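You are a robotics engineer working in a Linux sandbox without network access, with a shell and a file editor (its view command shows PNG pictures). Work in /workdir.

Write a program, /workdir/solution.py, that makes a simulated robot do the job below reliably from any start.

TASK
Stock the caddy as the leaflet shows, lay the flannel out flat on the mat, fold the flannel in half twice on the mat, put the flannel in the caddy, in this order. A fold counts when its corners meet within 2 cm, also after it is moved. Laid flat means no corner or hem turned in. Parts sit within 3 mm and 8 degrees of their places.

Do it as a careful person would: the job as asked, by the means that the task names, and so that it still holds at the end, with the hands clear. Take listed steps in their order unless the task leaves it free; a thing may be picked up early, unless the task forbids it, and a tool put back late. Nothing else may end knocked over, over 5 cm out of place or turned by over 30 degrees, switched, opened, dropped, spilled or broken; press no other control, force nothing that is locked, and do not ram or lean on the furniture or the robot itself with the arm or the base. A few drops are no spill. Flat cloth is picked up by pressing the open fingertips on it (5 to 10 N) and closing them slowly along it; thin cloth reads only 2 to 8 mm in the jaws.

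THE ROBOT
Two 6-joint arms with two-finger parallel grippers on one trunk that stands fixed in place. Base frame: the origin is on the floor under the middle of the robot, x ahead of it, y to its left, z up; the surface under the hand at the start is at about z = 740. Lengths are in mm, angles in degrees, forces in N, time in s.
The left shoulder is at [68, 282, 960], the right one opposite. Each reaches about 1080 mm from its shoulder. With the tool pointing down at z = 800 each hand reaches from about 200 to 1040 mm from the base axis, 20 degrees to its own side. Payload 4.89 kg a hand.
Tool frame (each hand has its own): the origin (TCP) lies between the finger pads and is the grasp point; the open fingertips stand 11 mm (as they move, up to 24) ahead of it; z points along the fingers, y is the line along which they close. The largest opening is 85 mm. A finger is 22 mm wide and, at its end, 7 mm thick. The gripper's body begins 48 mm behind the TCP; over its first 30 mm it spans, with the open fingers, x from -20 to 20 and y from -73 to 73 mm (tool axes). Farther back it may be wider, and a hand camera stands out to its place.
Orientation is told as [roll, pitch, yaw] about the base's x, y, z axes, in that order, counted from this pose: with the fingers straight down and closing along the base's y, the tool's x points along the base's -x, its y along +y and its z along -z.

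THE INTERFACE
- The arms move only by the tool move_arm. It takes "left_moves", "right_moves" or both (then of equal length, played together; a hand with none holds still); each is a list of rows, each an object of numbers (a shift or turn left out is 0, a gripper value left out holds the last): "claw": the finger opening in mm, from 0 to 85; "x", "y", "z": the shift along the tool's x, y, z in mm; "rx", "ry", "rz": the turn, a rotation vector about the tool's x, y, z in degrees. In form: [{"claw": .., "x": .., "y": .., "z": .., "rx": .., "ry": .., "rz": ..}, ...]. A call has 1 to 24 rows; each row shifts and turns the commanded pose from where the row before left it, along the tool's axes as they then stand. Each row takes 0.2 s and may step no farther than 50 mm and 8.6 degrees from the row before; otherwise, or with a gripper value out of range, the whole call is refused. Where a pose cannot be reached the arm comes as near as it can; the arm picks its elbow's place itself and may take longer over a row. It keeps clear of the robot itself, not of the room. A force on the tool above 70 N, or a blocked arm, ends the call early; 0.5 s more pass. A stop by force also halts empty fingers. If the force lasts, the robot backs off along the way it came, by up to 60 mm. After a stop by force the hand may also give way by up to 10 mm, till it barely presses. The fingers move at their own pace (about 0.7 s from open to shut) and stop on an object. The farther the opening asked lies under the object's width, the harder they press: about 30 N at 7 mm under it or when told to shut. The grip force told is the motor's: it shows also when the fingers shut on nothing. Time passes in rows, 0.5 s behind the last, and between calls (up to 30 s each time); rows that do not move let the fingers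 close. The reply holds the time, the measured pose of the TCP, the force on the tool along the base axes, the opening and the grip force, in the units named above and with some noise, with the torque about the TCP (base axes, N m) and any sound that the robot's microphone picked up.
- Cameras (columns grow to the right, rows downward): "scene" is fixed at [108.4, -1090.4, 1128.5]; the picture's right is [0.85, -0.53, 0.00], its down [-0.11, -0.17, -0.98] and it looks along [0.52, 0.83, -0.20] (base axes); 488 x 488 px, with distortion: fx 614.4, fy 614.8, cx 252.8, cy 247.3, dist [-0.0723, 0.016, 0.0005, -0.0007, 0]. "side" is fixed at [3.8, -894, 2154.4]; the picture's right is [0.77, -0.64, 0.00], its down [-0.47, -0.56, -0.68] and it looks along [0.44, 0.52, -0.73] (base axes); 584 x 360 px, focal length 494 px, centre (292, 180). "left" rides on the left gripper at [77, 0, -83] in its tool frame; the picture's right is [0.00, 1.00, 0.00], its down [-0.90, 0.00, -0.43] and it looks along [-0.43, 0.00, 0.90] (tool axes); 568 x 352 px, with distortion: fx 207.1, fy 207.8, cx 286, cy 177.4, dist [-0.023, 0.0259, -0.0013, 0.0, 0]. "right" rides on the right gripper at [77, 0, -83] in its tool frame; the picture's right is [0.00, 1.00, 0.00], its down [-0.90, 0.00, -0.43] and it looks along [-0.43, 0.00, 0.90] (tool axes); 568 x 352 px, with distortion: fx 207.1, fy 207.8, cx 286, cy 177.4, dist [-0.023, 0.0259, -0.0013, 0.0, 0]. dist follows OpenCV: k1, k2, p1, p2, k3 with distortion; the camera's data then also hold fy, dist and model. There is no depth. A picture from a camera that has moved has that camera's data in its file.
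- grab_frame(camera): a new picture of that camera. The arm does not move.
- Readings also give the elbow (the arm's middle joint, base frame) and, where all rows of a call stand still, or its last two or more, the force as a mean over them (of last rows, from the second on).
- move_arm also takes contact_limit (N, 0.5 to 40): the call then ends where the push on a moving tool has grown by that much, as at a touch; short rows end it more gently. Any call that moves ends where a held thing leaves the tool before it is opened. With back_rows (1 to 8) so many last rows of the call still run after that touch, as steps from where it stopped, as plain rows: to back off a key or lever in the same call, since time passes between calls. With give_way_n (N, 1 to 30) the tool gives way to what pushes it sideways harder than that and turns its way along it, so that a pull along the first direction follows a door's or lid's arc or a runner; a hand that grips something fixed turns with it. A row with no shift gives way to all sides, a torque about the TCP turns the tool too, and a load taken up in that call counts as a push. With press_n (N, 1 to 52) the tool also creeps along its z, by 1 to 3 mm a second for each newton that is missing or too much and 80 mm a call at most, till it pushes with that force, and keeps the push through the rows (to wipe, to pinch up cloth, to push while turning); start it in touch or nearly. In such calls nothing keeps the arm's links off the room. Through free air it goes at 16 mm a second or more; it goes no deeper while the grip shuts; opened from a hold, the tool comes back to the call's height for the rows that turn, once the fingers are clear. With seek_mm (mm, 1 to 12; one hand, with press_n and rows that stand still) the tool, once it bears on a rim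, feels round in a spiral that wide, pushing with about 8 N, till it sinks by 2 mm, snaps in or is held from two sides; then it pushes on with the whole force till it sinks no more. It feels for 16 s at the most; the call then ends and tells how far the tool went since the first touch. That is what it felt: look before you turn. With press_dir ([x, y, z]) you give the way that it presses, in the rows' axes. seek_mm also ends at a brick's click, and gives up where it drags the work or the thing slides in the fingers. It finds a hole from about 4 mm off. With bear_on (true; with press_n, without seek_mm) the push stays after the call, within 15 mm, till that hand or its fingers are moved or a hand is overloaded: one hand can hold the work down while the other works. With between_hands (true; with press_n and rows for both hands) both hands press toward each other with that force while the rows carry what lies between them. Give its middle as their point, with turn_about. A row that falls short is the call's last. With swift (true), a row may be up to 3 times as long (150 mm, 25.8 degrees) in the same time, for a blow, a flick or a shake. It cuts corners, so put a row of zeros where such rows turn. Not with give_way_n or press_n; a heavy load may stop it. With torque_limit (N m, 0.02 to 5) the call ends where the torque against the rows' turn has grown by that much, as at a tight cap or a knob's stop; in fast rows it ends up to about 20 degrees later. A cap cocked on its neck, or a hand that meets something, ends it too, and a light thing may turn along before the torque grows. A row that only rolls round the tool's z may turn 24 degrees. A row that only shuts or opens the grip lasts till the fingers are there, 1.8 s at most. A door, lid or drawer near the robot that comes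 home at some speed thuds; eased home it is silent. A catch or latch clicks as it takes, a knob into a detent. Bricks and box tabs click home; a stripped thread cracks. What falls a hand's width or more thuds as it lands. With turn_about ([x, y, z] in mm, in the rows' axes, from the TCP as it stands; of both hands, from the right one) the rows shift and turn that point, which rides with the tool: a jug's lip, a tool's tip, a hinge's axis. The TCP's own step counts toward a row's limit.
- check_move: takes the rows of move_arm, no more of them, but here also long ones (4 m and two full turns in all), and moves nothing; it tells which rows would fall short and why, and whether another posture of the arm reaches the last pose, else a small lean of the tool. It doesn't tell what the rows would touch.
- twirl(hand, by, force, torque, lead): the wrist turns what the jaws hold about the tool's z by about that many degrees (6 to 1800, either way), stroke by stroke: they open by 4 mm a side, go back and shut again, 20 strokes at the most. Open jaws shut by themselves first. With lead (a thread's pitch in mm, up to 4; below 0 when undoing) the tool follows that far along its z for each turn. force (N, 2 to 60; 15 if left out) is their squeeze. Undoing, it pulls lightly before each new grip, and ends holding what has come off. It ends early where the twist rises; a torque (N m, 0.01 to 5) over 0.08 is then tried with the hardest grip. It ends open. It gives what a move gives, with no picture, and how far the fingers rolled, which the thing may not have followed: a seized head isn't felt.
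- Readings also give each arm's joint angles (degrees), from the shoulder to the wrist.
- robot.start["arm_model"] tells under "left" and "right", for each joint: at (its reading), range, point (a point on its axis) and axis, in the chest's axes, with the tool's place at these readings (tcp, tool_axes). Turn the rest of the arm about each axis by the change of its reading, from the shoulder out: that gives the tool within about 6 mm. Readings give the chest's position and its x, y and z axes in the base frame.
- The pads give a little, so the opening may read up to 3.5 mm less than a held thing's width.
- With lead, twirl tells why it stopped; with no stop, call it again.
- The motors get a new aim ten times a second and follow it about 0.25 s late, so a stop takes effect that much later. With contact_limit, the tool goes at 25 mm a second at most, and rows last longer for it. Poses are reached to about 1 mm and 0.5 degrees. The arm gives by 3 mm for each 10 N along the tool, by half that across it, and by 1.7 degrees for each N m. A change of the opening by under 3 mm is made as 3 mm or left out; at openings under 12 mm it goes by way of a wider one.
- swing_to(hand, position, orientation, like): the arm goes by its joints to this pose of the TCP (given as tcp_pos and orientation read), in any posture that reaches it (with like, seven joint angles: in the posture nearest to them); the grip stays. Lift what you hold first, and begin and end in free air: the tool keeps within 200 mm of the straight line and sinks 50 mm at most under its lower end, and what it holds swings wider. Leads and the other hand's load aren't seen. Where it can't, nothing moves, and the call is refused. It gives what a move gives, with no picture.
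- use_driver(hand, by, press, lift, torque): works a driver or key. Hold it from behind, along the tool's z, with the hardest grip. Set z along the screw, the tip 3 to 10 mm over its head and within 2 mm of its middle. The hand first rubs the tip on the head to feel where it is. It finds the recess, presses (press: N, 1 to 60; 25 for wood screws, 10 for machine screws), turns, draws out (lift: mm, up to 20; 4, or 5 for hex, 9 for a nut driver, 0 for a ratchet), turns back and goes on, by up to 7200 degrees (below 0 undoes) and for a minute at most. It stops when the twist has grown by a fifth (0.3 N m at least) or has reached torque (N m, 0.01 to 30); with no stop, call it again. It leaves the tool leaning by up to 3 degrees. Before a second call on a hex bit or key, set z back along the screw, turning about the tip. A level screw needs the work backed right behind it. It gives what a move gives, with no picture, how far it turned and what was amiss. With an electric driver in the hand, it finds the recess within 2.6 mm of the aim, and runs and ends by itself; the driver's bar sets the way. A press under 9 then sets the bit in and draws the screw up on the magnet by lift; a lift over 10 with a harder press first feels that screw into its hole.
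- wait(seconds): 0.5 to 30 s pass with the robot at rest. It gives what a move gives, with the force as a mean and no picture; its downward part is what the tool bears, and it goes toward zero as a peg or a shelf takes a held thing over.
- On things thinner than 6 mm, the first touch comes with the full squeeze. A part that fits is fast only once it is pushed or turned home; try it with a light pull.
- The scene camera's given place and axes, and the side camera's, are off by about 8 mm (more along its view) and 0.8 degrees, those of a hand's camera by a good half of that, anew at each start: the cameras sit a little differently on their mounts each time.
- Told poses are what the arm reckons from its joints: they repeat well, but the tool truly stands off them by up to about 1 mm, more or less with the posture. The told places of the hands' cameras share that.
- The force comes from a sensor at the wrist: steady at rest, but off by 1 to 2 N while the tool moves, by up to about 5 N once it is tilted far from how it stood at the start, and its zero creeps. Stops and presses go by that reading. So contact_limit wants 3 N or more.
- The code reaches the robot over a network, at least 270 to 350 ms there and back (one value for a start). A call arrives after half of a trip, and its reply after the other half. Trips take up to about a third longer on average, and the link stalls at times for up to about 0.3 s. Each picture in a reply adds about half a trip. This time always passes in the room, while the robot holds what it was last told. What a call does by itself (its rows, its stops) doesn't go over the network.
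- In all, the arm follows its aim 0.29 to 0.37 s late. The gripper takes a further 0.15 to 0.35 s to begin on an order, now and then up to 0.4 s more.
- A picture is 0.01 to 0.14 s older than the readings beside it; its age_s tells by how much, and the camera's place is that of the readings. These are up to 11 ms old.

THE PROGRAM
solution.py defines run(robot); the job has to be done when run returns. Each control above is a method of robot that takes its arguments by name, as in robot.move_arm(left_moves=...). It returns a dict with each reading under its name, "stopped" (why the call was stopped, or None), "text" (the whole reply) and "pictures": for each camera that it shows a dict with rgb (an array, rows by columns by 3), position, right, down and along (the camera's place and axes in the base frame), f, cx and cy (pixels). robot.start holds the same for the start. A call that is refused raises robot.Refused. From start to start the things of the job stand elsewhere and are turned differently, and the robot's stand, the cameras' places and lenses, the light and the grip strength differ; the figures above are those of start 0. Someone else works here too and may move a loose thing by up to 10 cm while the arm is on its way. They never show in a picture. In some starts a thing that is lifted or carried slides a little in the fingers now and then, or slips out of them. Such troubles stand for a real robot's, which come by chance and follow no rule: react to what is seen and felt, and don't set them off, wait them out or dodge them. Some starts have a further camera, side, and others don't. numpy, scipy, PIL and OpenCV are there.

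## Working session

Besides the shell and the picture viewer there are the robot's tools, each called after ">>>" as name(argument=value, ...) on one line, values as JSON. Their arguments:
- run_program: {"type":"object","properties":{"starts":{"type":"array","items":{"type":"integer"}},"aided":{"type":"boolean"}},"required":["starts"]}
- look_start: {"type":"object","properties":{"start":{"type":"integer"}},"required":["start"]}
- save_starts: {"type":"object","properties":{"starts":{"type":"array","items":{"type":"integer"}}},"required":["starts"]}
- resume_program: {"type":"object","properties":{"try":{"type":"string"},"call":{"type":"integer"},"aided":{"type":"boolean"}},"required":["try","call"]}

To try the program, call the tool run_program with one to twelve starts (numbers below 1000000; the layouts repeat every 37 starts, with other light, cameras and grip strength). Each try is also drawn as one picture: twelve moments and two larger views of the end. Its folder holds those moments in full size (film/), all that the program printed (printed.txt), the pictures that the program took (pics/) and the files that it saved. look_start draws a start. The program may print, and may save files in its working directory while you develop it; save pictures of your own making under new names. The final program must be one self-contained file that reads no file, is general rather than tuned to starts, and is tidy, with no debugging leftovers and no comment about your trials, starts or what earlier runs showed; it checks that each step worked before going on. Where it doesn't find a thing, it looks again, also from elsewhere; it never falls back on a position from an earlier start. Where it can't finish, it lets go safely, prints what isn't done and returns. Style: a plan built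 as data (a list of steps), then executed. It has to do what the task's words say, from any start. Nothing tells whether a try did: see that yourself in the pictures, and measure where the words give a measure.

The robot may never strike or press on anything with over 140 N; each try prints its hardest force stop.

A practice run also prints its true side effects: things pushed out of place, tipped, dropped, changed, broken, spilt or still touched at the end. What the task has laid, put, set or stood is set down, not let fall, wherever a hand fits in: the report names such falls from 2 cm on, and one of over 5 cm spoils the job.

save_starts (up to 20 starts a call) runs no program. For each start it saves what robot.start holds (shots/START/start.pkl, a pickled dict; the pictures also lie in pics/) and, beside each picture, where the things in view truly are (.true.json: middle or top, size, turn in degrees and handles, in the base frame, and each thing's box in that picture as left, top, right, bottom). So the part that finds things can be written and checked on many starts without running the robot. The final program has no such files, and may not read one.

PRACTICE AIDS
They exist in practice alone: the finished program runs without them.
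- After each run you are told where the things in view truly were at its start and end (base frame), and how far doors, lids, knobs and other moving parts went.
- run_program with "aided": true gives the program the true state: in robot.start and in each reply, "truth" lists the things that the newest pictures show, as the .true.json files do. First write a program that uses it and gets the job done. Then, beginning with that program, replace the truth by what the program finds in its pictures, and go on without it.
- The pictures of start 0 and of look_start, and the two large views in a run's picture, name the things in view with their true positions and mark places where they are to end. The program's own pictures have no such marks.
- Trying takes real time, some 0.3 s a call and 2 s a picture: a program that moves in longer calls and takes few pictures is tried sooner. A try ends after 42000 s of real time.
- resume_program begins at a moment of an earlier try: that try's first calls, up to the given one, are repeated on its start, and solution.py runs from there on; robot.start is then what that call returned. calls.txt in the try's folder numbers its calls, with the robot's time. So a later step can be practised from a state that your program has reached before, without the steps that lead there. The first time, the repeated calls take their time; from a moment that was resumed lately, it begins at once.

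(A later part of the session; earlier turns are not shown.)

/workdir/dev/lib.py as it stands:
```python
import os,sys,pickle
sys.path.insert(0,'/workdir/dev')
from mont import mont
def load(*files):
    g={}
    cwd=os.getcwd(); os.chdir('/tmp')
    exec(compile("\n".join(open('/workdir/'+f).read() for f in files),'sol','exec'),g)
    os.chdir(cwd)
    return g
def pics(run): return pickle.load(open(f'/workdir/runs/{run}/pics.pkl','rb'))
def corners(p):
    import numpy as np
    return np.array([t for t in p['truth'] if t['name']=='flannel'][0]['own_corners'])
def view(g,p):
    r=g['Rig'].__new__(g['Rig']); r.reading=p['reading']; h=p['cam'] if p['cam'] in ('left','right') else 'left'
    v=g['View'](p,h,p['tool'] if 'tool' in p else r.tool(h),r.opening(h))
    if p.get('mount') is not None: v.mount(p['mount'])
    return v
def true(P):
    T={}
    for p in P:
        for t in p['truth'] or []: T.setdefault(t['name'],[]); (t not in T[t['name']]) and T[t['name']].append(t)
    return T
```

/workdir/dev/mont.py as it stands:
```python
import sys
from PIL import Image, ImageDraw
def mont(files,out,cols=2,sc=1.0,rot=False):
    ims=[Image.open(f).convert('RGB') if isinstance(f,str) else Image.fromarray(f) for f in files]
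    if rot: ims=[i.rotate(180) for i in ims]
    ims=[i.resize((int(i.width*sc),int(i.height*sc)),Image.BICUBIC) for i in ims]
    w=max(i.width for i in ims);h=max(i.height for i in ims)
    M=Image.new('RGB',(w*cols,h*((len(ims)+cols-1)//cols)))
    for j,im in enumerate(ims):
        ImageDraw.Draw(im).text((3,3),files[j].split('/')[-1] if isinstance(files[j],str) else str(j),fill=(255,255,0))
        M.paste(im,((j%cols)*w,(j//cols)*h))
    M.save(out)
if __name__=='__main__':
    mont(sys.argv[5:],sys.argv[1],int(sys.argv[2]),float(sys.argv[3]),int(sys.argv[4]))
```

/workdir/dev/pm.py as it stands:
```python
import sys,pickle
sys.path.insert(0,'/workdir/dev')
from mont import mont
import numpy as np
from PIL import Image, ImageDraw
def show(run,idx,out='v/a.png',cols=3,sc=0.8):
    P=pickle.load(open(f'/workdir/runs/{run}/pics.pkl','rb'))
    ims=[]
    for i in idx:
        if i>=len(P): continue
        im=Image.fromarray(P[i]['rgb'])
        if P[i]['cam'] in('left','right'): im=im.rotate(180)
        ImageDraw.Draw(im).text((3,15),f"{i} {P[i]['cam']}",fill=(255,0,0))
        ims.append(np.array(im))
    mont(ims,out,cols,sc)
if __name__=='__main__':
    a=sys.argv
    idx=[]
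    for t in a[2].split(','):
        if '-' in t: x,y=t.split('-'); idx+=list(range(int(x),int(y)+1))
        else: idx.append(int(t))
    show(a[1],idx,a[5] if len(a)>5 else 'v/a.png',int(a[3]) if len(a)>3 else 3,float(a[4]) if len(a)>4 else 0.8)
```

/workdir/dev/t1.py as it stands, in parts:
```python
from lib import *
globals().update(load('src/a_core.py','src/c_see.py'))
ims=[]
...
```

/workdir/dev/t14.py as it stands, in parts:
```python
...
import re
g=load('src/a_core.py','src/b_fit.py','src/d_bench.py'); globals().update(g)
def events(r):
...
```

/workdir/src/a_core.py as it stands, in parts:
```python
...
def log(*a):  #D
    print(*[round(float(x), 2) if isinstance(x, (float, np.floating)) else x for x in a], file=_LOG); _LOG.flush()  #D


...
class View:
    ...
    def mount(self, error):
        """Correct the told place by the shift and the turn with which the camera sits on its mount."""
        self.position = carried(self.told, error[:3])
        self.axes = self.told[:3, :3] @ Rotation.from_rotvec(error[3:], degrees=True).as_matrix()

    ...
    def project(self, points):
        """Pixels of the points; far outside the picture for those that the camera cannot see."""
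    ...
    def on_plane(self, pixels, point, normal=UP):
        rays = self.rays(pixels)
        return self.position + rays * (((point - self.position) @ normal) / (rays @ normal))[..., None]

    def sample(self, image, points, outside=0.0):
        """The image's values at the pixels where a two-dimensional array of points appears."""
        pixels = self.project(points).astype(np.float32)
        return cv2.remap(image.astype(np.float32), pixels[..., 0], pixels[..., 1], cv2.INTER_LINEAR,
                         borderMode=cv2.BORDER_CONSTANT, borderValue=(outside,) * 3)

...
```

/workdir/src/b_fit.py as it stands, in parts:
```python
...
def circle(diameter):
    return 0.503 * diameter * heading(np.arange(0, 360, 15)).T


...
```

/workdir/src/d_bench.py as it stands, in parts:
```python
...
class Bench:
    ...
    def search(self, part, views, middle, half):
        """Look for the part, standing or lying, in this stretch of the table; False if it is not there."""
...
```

```bash
cd /workdir && cat dev/exp1.py dev/xc.py dev/exp2.py; ls runs | tr '\n' ' '
```

```text
def truth_of(rig, cam="scene"):
    rig.look(cam)
    fl = [t for t in _PICS[-1]["truth"] if t["name"] == "flannel"]
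    return np.array(fl[0]["own_corners"]) if fl else None


def overview(rig, mat):
    q = leant_to_reach("left", mat + [-10, 0, 340], 0.0)
    rig.move({"left": [q]}, claw={"left": 85})
    return rig.look("left")


def pinch(rig, hand, point, yaw, width, level, toward=None):
    q = leant_to_reach(hand, at_height(point, level + 30), yaw, toward)
    ahead = tool_axes(q)[:, 2]
    q[:3] = at_height(point, level + 6) - tip_ahead(width) * ahead
    rig.move({hand: [shifted(q, 70 * UP), q]}, step=40, claw={hand: width})
    rig.look(hand)
    rig.grip({hand: [width] * 4 + [width / 2, 0, 0]}, press_n=7, press_dir=list(-tool_axes(q)[2]))
    rig.look(hand)


def pick_heap(rig, mat):
    edge = lying_outline([overview(rig, mat)], mat + 4 * UP)[:, :2]
    middle = edge.mean(axis=0)
    tip = edge[np.argmax(norm(edge - middle))]
    near = edge[norm(edge - tip) < 35]
    inward = unit(near.mean(axis=0) - tip)
    log("heap tip", tip, inward)
    pinch(rig, "left", tip + 16 * inward, wrap(bearing(inward), 180), 50, mat[2])


def side_pose(point, azimuth, back, tilt):
    return pose(point - back * at_height(heading(azimuth), 0), azimuth, tilt * heading(azimuth))


def fingertips(rig, hand):
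    q = rig.pose(hand)
    return q[:3] + 18 * tool_axes(q)[:, 2]


def take_lowest(rig, hand, holder):
    top = fingertips(rig, holder)
    az = bearing(top - shoulder(hand))
    rig.move({hand: [side_pose(at_height(top, 1000), az, 200, 72)]}, claw={hand: 85})
    view = rig.look(hand)
    low = extreme(hanging_outline(view, top)[0], -UP)
    log("rough low", low)
    views, tips, grips = [], [], []
    for off in (-60, 60):
        rig.move({hand: [side_pose(low + 55 * UP + off * at_height(heading(az + 90), 0), az, 140, 72)]})
        view = rig.look(hand)
        edge, _ = hanging_outline(view, top)
        tip = extreme(edge, -UP)
        views.append(view), tips.append(tip)
        grips.append(edge[(np.abs(edge[:, 2] - tip[2] - 14) < 1) & (norm(edge - tip) < 60)].mean(axis=0))
    tip, miss = triangulate(views, tips)
    grip, miss2 = triangulate(views, grips)
    log("tip", tip, miss, "grip", grip, miss2, "length", norm(tip - top))
    q = side_pose(grip, az, 0, 72)
    q = shifted(q, -8 * tool_axes(q)[:, 2])
    rig.move({hand: [shifted(q, -70 * tool_axes(q)[:, 2]), q]}, step=30, claw={hand: 65})
    rig.look(hand)
    rig.grip({hand: [0]})
    rig.look(hand)
    return norm(grip - top)


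def take_shoulder(rig, hand, holder):
    top = fingertips(rig, holder)
    views, tips = [], []
    for az in (-100, -78, -56):
        rig.move({hand: [side_pose(top - 250 * UP, az, 170, 66)]}, claw={hand: 85})
        view = rig.look(hand)
        edge, sideways = hanging_outline(view, top)
        depth = top[2] - edge[:, 2]
        tip = extreme(edge[(depth > 200) & (depth < 365)], -sideways - 0.05 * UP, 1.5)
        log("view", az, "length", depth.max(), "tip", tip, "out", (top - tip) @ sideways)
        views.append(view), tips.append(tip)
    a, b = triangulate(views[:2], tips[:2]), triangulate(views[1:], tips[1:])
    log("pairs", a, b)
    tip = min(a, b, key=lambda r: r[1])[0]
    az = float(np.clip(bearing(top - tip), -50, 20))
    q = side_pose(tip + 13 * UP, az, 2, 66)
    rig.move({hand: [side_pose(tip + 50 * UP, (az - 56) / 2, 150, 66), shifted(q, -70 * tool_axes(q)[:, 2]), q]}, step=35, claw={hand: 50})
    rig.look(hand)
    rig.grip({hand: [0]})
    rig.look(hand)
    return norm(fingertips(rig, hand) - top)


def held_pose(hand, point, yaw, least=0.0):
    """Pose with the fingertips at the point."""
    for tilt in np.arange(least, 82, 2.0):
        q = pose(point, yaw, tilt * heading(bearing(point - shoulder(hand))))
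        q = shifted(q, -18 * tool_axes(q)[:, 2])
        if Posture(hand, q).spare >= 10:
            break
    return q


def lay(rig, mat, span, depth, end_z):
    corner = mat + [-188 + 22, -198 + 22, 0]
    x0 = min(corner[0] + depth + 25, 60 + np.sqrt(1065 ** 2 - (corner[1] + 420) ** 2))
    def both(x, z):
        p = np.array([x, corner[1], mat[2] + z])
        return held_pose("right", p, 50.0), held_pose("left", p + [0, span, 0], -50.0)
    r, l = both(x0 - 130, depth + 40)
    rig.move({"right": [r], "left": [l]}, step=40)
    truth_of(rig)
    way = [both(x0, depth + 15), both(x0 - 80, depth - 85), both(corner[0] + 30, 50), both(corner[0], end_z)]
    rig.move({"right": [w[0] for w in way], "left": [w[1] for w in way]}, step=45)


def run(robot):
    try:
        job(robot)
    finally:
        pickle.dump(_PICS, open("pics.pkl", "wb"))


def job(robot):
    rig = Rig(robot)
    T = {t["name"]: t for t in robot.start["truth"]}
    mat = np.array(T["caddy"]["top"]) + [52, 345, -4]
    hang = mat + [-188 + 90, -198 + 70, 0]
    pick_heap(rig, mat)
    rig.move({"left": [shifted(rig.aim["left"], 200 * UP), held_pose("left", at_height(hang, 1275), 0.0)]})
    if rig.opening("left") < 0.6: return
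    length = take_lowest(rig, "right", "left")
    truth_of(rig)
    az = bearing(hang - shoulder("right"))
    if rig.opening("right") < 0.6: return
    rig.move({"right": [held_pose("right", at_height(hang, 1080), az, 40), held_pose("right", at_height(hang, 1255), az, 30)],
              "left": [held_pose("left", at_height(hang, 1130) + [0, 0.72 * length, 0], -45.0), held_pose("left", at_height(hang, 1255 - 0.5 * length) + [0, 0.6 * length, 0], -45.0)]})
    truth_of(rig)
    rig.grip({"left": [50]})
    rig.move({"left": [shifted(rig.aim["left"], (0, 60, 40))]})
    span = take_shoulder(rig, "left", "right")
    log("span", span)
    truth_of(rig)
    if rig.opening("left") < 0.6: return
    rig.move({"right": [held_pose("right", at_height(hang, 1130), az, 30)], "left": [held_pose("left", at_height(hang, 1100) + [0, span - 40, 0], -50.0)]})
    lay(rig, mat, span - 6, 290, 25)
    rig.grip({"left": [40]})
    rig.move({"left": [shifted(rig.aim["left"], (-20, 20, 60))]})
    overview(rig, mat)
    cs = np.array([t for t in _PICS[-1]["truth"] if t["name"] == "flannel"][0]["own_corners"])
    k = np.argmin(norm(cs - fingertips(rig, "right")))
    d = max((k + 1) % 4, (k - 1) % 4, key=lambda i: cs[i][0])
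    side = unit((cs[k] - cs[d])[:2])
    inward = unit(side - across(side))
    log("D", cs[d], inward)
    pinch(rig, "left", cs[d][:2] + 20 * inward, wrap(bearing(inward) + 20, 180) - 20, 50, mat[2])
    c = fingertips(rig, "right")
    rig.move({"right": [held_pose("right", c + [30, 0, 170], 50.0), held_pose("right", c + [60, 0, 320], 50.0)],
              "left": [held_pose("left", c + [230, 130, 170], rig.aim["left"][5]), held_pose("left", c + [60, 255, 320], -50.0)]})
    if rig.opening("left") < 0.6: return
    lay(rig, mat, 272, 290, 9)
    rig.look("left"), rig.look("right")
    rig.grip({"left": [40], "right": [40]})
    rig.move({"left": [shifted(rig.aim["left"], (-20, 20, 60))], "right": [shifted(rig.aim["right"], (-20, -20, 80))]})
    overview(rig, mat)


def truth_of(rig, cam="scene"):
    rig.look(cam)
    fl = [t for t in _PICS[-1]["truth"] if t["name"] == "flannel"]
    return np.array(fl[0]["own_corners"]) if fl else None


def tip_pose(hand, point, yaw, opening=0.0, least=0.0, lean=None):
    """Pose with the fingertips at the point."""
    for tilt in np.arange(least, 82, 2.0):
        q = pose(point, yaw, tilt * heading(bearing(point - shoulder(hand))) if lean is None else lean)
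        q = shifted(q, -tip_ahead(opening) * tool_axes(q)[:, 2])
        if Posture(hand, q).spare >= 10 or lean is not None:
            break
    return q


def overview(rig, mat, h=340):
    paths = {"left": [leant_to_reach("left", mat + [-10, 0, h], 0.0)], "right": [pose((600, -100, 950))]}
    rig.move(paths, claw={"left": 85})
    return truth_of(rig, "left")


def run(robot):
    robot.start.update(robot.wait(seconds=0.5))
    try:
        job(Rig(robot))
    finally:
        pickle.dump(_PICS, open("pics.pkl", "wb"))


def pinch(rig, spots, W, level=742, force=7):
    """spots: hand -> (xy, yaw)"""
    qs = {h: tip_pose(h, at_height(p, level + 7), yaw, W) for h, (p, yaw) in spots.items()}
    rig.move({h: [shifted(q, 70 * UP), q] for h, q in qs.items()}, claw={h: W for h in qs})
    opts = {}
    if len(qs) == 1:
        opts["press_dir"] = [float(x) for x in -tool_axes(list(qs.values())[0])[2]]
    rig.grip({h: [W] * 3 + [W / 2, 0, 0] for h in qs}, press_n=force, **opts)
    for h in qs: rig.look(h)


def tips(rig, hand):
    q = rig.pose(hand)
    return q[:3] + tip_ahead(rig.opening(hand)) * tool_axes(q)[:, 2]


def closeup(rig, hand, p, yaw):
    rig.move({hand: [tip_pose(hand, at_height(p[:2] + 30 * heading(yaw), 800), yaw, 85)]}, claw={hand: 85})
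    return truth_of(rig, hand)


def named(cs):
    return cs[np.argmin(cs @ [1, 1, 0])], cs[np.argmin(cs @ [1, -1, 0])], cs[np.argmax(cs @ [1, -1, 0])], cs[np.argmax(cs @ [1, 1, 0])]


def carry(rig, ways, **kw):
    """ways: list of (right point, right yaw, left point, left yaw)"""
    return rig.move({"right": [tip_pose("right", np.array(w[0], float), w[1]) for w in ways],
                     "left": [tip_pose("left", np.array(w[2], float), w[3]) for w in ways]}, **kw)


def let_go(rig, W, hands=HANDS):
    rig.grip({h: [W] for h in hands})
    rig.move({h: [shifted(rig.aim[h], -60 * tool_axes(rig.aim[h])[:, 2])] for h in hands})


def job(rig):
    mat = np.array([833., 305, 742])
    rig.grip({"left": [40], "right": [40]})
    rig.move({"left": [shifted(rig.aim["left"], (-20, 20, 60))], "right": [shifted(rig.aim["right"], (-20, -20, 80)), pose((600, -100, 950))]} if 0 else
             {"left": [shifted(rig.aim["left"], (-20, 20, 60))], "right": [shifted(rig.aim["right"], (-20, -20, 80))]})
    rig.move({"right": [pose((600, -100, 950))]})
    nr, nl, fr, fl = named(truth_of(rig, "left"))
    # closing along y (yaw 0 or 180); far right corner, camera on the far side impossible -> use left hem near far-left with yaw -180
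    for g, W in ((9, 24), (14, 26), (20, 32)):
        nr, nl, fr, fl = named(truth_of(rig, "left"))
        # far hem at far-right corner, closing along x, camera on the right side (yaw 90)
        p = fr[:2] + [-g + W / 2, 9]
        log("g", g, "corner", fr, "p", p)
        pinch(rig, {"left": (p, 90.0)}, W)
        rig.move({"left": [shifted(rig.aim["left"], (-4, 0, 25))]})
        truth_of(rig, "left")
        rig.move({"left": [tip_pose("left", at_height(p + [2, 0], 747), 90.0)]})
        rig.grip({"left": [30]})
        rig.move({"left": [shifted(rig.aim["left"], (0, 15, 35))]})
        truth_of(rig, "left")
    # (d) on the left hem, both fingers on the cloth, then un-pinch under press
    p = (fl[:2] + nl[:2]) / 2 + [0, -6]
    pinch(rig, {"left": (p, -90.0)}, 28)
    rig.move({"left": [shifted(rig.aim["left"], (0, 0, 30))]})
    rig.robot.wait(seconds=10)
    truth_of(rig, "left")
    rig.move({"left": [tip_pose("left", at_height(p, 746), -90.0)]})
    rig.grip({"left": [0, 0, 0, 34, 34]}, press_n=5)
    truth_of(rig, "left")
    rig.move({"left": [shifted(rig.aim["left"], (0, -15, 35))]})
    truth_of(rig, "left")
    overview(rig, mat)
003_start0 004_start0 005_start0 005_start10 005_start4 005_start5 006_start0 006_start10 006_start11 006_start14 006_start2 006_start20 006_start22 006_start5 007_start0 007_start1 007_start14 007_start17 007_start3 007_start8 008_start1 009_start1 010_start1 011_start1 012_start0 012_start14 012_start20 012_start22 012_start3 012_start8 013_start0 013_start1 013_start15 013_start22 013_start24 013_start3 014_start0 014_start1 014_start14 014_start15 014_start22 014_start24 015_start0 015_start1 015_start13 015_start14 015_start15 015_start18 015_start2 015_start22 015_start24 015_start25 015_start6 015_start8 
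```

View /workdir/start0/pics/000_side.png

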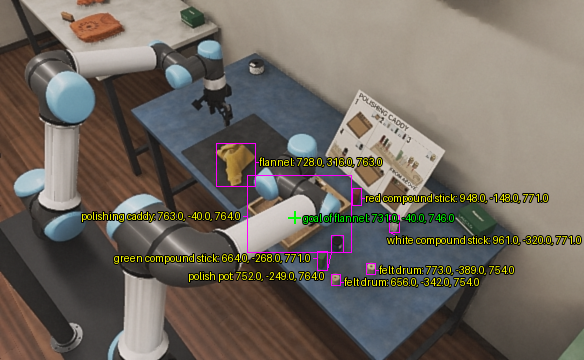

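```bash
cd /workdir && grep -n "press_n" runs/014_start0/log.txt | head -5 | cut -c1-260; grep calibration runs/015_start1/log.txt; python3 - <<'E'
import json,glob,pickle
import numpy as np
out=[]
for s in range(27):
    f=sorted(glob.glob(f'shots/{s}/pics/*scene.true.json'))[0]
    T=json.load(open(f))
    T=T if isinstance(T,list) else T.get('things',T)
    c=[t for t in T if 'caddy' in t['name']][0]
    fl=[t for t in T if t['name']=='flannel'][0]
    p=c.get('middle') or c.get('top')
    out.append((s,int(p[0]),int(p[1]),fl.get('lies_open')))
print(out); print(fl)
E
grep -c pic runs/011_start1/log.txt; grep pic runs/011_start1/log.txt | cut -c1-150
```

```text
91:   t 64.0 w 8 n 10 {'press_n': 5.0, 'press_dir': [0.29237170472273644, -0.005007177114036975, 0.9562916471740563]}  R [871.6  54.2 817.7  17.    0.1  -0.4] F[ 1.1 -0.1 -0.5] o20.2 g29.6
126:   t 98.2 w 6 n 10 {'press_n': 5.0, 'press_dir': [0.2756373558169986, -0.0016777173049725487, 0.9612602318534028]}  L [884.4  27.6 832.9   0.7 -16.  -88.2] F[-0.3 -1.7  3.4] o29.9 g30.3
128:   t 101.2 w 7 n 10 {'press_n': 5.0, 'press_dir': [0.27563735581699794, -0.003355429499327441, 0.9612558396031147]}  L [884.3  27.6 832.9   0.5 -16.  -88.2] F[ 0.2 -1.8  4.3] o29.9 g29.5
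136:   t 107.8 w 8 n 10 {'press_n': 5.0, 'press_dir': [0.3222656952305108, 0.004956621287005943, 0.946636283681865]}  L [884.7  28.  832.7   0.3 -18.8 -88.6] F[-0.6 -0.8  4.3] o29.9 g30.0
138:   t 110.8 w 9 n 10 {'press_n': 5.0, 'press_dir': [0.3222656952305114, 0.0033044225795433885, 0.946643492804451]}  L [885.2  27.6 832.8   0.5 -18.9 -88.7] F[ 0.5 -2.3  5.5] o29.9 g29.6
calibration 0.9 [7.46, 2.62, -0.79, 0.47, -0.32, 0.49, -0.28, 0.32, 0.36, -0.03, -0.49, 0.52, 831.53, 303.77, -0.16, 812.07, -39.99, -0.11]
[(0, 731, -40, 0.18), (1, 781, -40, 0.18), (2, 731, -40, 0.18), (3, 731, -140, 0.18), (4, 731, -40, 0.17), (5, 731, -40, 0.16), (6, 731, 10, 0.18), (7, 731, 10, 0.17), (8, 781, 60, 0.18), (9, 731, -140, 0.16), (10, 731, -40, 0.18), (11, 731, -140, 0.18), (12, 731, -140, 0.17), (13, 781, -90, 0.17), (14, 731, 60, 0.19), (15, 781, 60, 0.17), (16, 731, -140, 0.17), (17, 731, 10, 0.17), (18, 731, -90, 0.18), (19, 731, -140, 0.17), (20, 731, -140, 0.19), (21, 731, 60, 0.18), (22, 731, 10, 0.18), (23, 731, -40, 0.18), (24, 781, 10, 0.18), (25, 781, -90, 0.17), (26, 731, -140, 0.18)]
{'name': 'flannel', 'centre': [815.0, 243.0, 764.0], 'corners': [[813.0, 347.0, 764.0], [733.0, 280.0, 754.0], [799.0, 112.0, 743.0], [878.0, 190.0, 769.0]], 'top_z': 812.0, 'own_corners': [[813.0, 347.0, 764.0], [798.0, 255.0, 743.0], [799.0, 112.0, 743.0], [862.0, 267.0, 747.0]], 'lies_open': 0.18, 'box': [252, 208, 306, 246]}
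18
   pic 0 left [[631, 133, 741], [649, 428, 768], [936, 442, 752], [943, 132, 746]] 768.0 0.98
   pic 1 left [[631, 133, 741], [649, 428, 768], [936, 442, 752], [943, 132, 746]] 768.0 0.98
   pic 2 left [[634, 127, 742], [650, 428, 767], [937, 441, 752], [945, 132, 746]] 767.0 0.97
   pic 3 left [[639, 124, 743], [652, 427, 765], [941, 433, 752], [940, 132, 767]] 767.0 0.97
   pic 4 left [[640, 123, 743], [652, 427, 765], [941, 433, 752], [953, 128, 749]] 765.0 0.97
   pic 5 left [[640, 123, 743], [652, 427, 765], [941, 433, 752], [953, 128, 749]] 765.0 0.97
   pic 6 left [[645, 119, 743], [654, 425, 766], [941, 434, 752], [953, 130, 750]] 766.0 0.97
   pic 7 left [[647, 117, 743], [656, 423, 765], [945, 432, 752], [948, 129, 771]] 771.0 0.97
   pic 8 left [[649, 115, 743], [656, 421, 766], [945, 432, 752], [947, 123, 751]] 766.0 0.96
   pic 9 left [[649, 115, 743], [656, 421, 766], [945, 432, 752], [947, 123, 751]] 766.0 0.96
   pic 10 left [[653, 113, 743], [661, 418, 765], [950, 425, 752], [943, 125, 749]] 765.0 0.95
   pic 11 left [[653, 113, 743], [661, 418, 765], [951, 423, 752], [938, 125, 770]] 774.0 0.95
   pic 12 left [[653, 112, 743], [661, 418, 765], [951, 423, 752], [953, 132, 754]] 765.0 0.96
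   pic 13 left [[653, 112, 743], [665, 420, 765], [951, 424, 752], [953, 132, 754]] 765.0 0.95
   pic 14 left [[653, 112, 743], [665, 419, 766], [951, 423, 752], [953, 132, 754]] 766.0 0.95
   pic 15 left [[653, 112, 743], [665, 419, 766], [951, 423, 752], [953, 132, 754]] 766.0 0.95
   pic 16 left [[653, 112, 743], [665, 419, 766], [951, 423, 752], [953, 132, 754]] 766.0 0.95
   pic 17 left [[653, 112, 743], [665, 419, 766], [951, 423, 752], [953, 132, 754]] 766.0 0.95
```

```bash
cd /workdir && python3 dev/pm.py 011_start1 1,2,3,4,6,17 3 0.9
```

```text
(no output)
```

View /workdir/v/a.png

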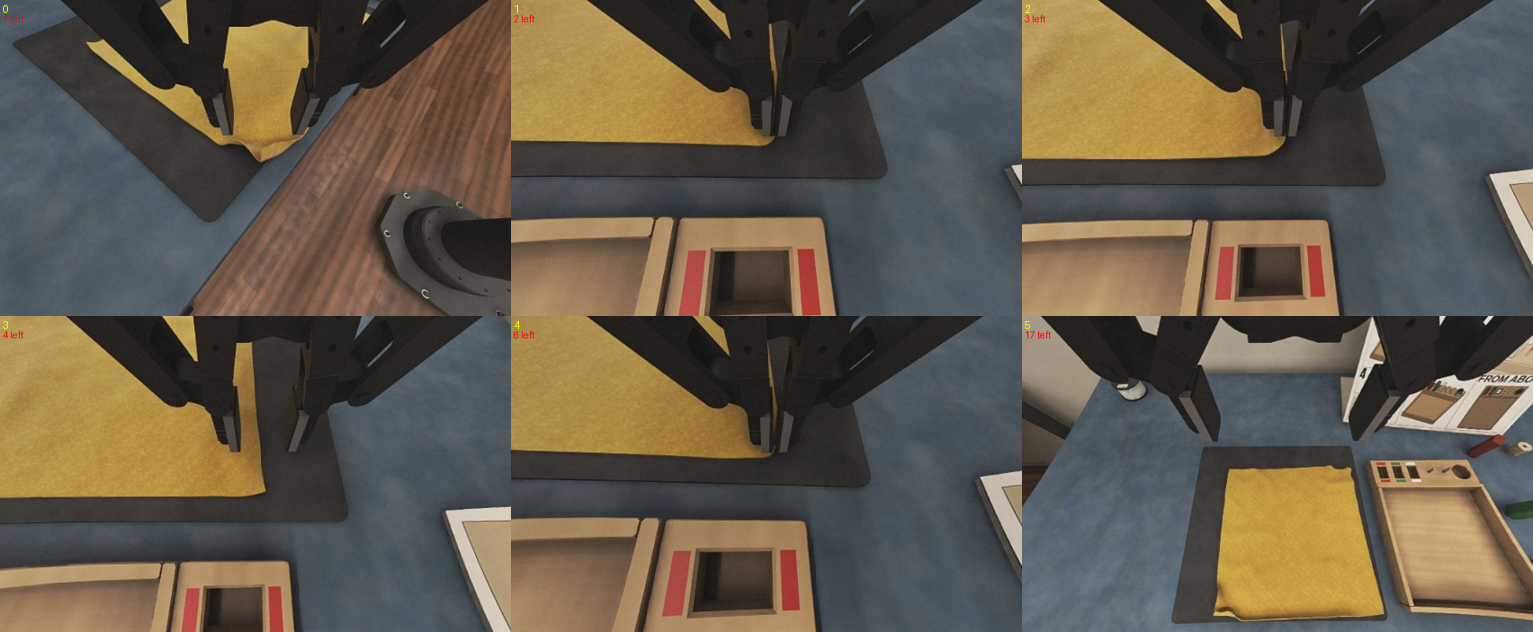

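```bash
cd /workdir/dev && cat > t20.py <<'E'
from lib import *
import numpy as np, cv2, re, json, glob
g=load('src/a_core.py','src/b_fit.py','src/d_bench.py','src/c_see.py')
ims=[]
for s in (0,1,2,6,8,13,14,15,18,22,24,25):
    run=f'015_start{s}'
    P=pics(run)[:14]
    cal=eval(re.search(r'calibration \S+ (\[.*\])',open(f'../runs/{run}/log.txt').read()).group(1))
    T=json.load(open(sorted(glob.glob(f'../shots/{s}/pics/*scene.true.json'))[0])); T=T if isinstance(T,list) else T.get('things',T)
    fl=[t for t in T if t['name']=='flannel'][0]
    v=view(g,P[12]); v.mount(np.array(cal[:6]))
    pts=g['grid'](fl['centre'],(150,150),0.9,748.)
    im=v.sample(v.rgb,pts)[::-1,::-1].clip(0,255).astype(np.uint8).copy()
    for c in fl['own_corners']:
        c=np.array(c); p=v.on_plane(v.project(c),np.array([0,0,748.]))
        i=(150-(p[0]-fl['centre'][0]))/0.9; j=(150-(p[1]-fl['centre'][1]))/0.9
        cv2.circle(im,(int(j),int(i)),4,(255,0,0),1); cv2.putText(im,str(int(c[2]-742)),(int(j)+5,int(i)),0,0.4,(255,255,255),1)
    ims.append(im)
mont(ims,'../v/a.png',4,1.0)
E
python3 t20.py
```

```text
(no output)
```

View /workdir/v/a.png

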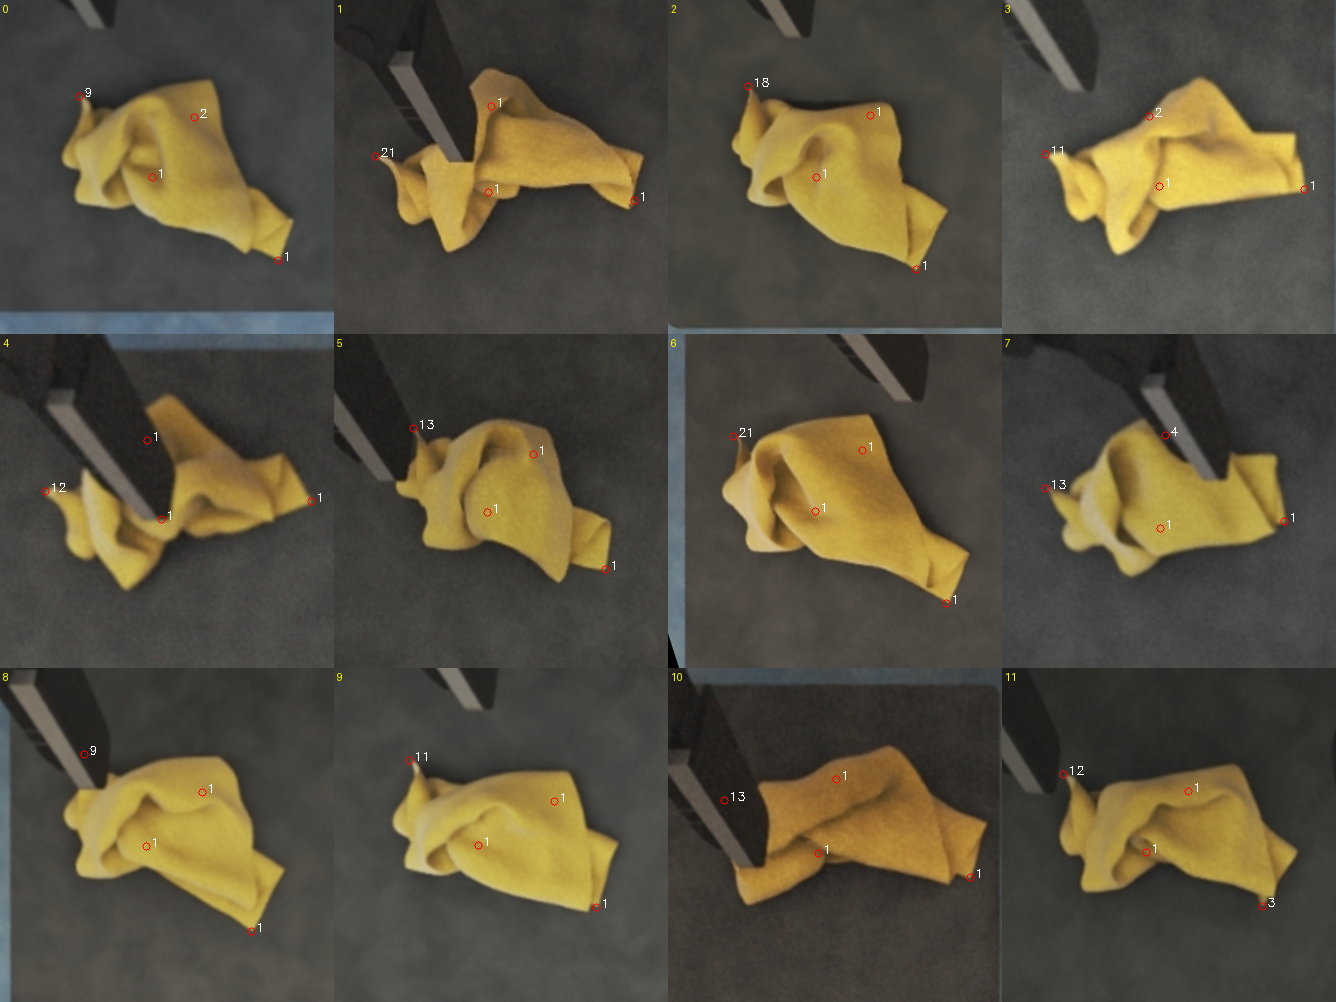

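```bash
cd /workdir/dev && cat > t21.py <<'E'
from lib import *
import numpy as np, cv2
ims=[]
for run in ('007_start0','007_start1','007_start14','007_start17','007_start3','007_start8'):
    P=pics(run)
    idx=[i for i,p in enumerate(P) if p['cam']=='right'][1:4]
    for i in idx[:2]: ims.append(np.rot90(P[i]['rgb'],2)[:, 120:448])
mont(ims,'../v/a.png',6,0.8)
E
python3 t21.py; grep -hE "^tip|rough" ../runs/007_*/log.txt
```

```text
rough low [673.9 189.  937.8]
tip [662.6 178.2 936.6] 0.84 grip [670.2 165.4 949.7] 0.85 length 335.65
rough low [695.3 222.4 907.3]
tip [699.6 195.4 930.3] 16.53 grip [703.4 190.1 943. ] 16.95 length 342.86
rough low [675.6 285.1 922.5]
tip [714.  359.7 938.2] 24.49 grip [665.5 283.9 950. ] 16.9 length 344.64
rough low [706.6 208.9 969. ]
tip [748.3 234.5 968.2] 1.5 grip [718.8 216.9 983.7] 1.81 length 310.16
rough low [672.9  93.7 951.7]
tip [681.9 102.7 952.7] 0.16 grip [672.1 122.  967.3] 0.07 length 318.65
rough low [768.1 248.1 899.4]
tip [774.2 240.3 942.5] 9.49 grip [794.2 291.9 966.4] 11.33 length 333.48
```

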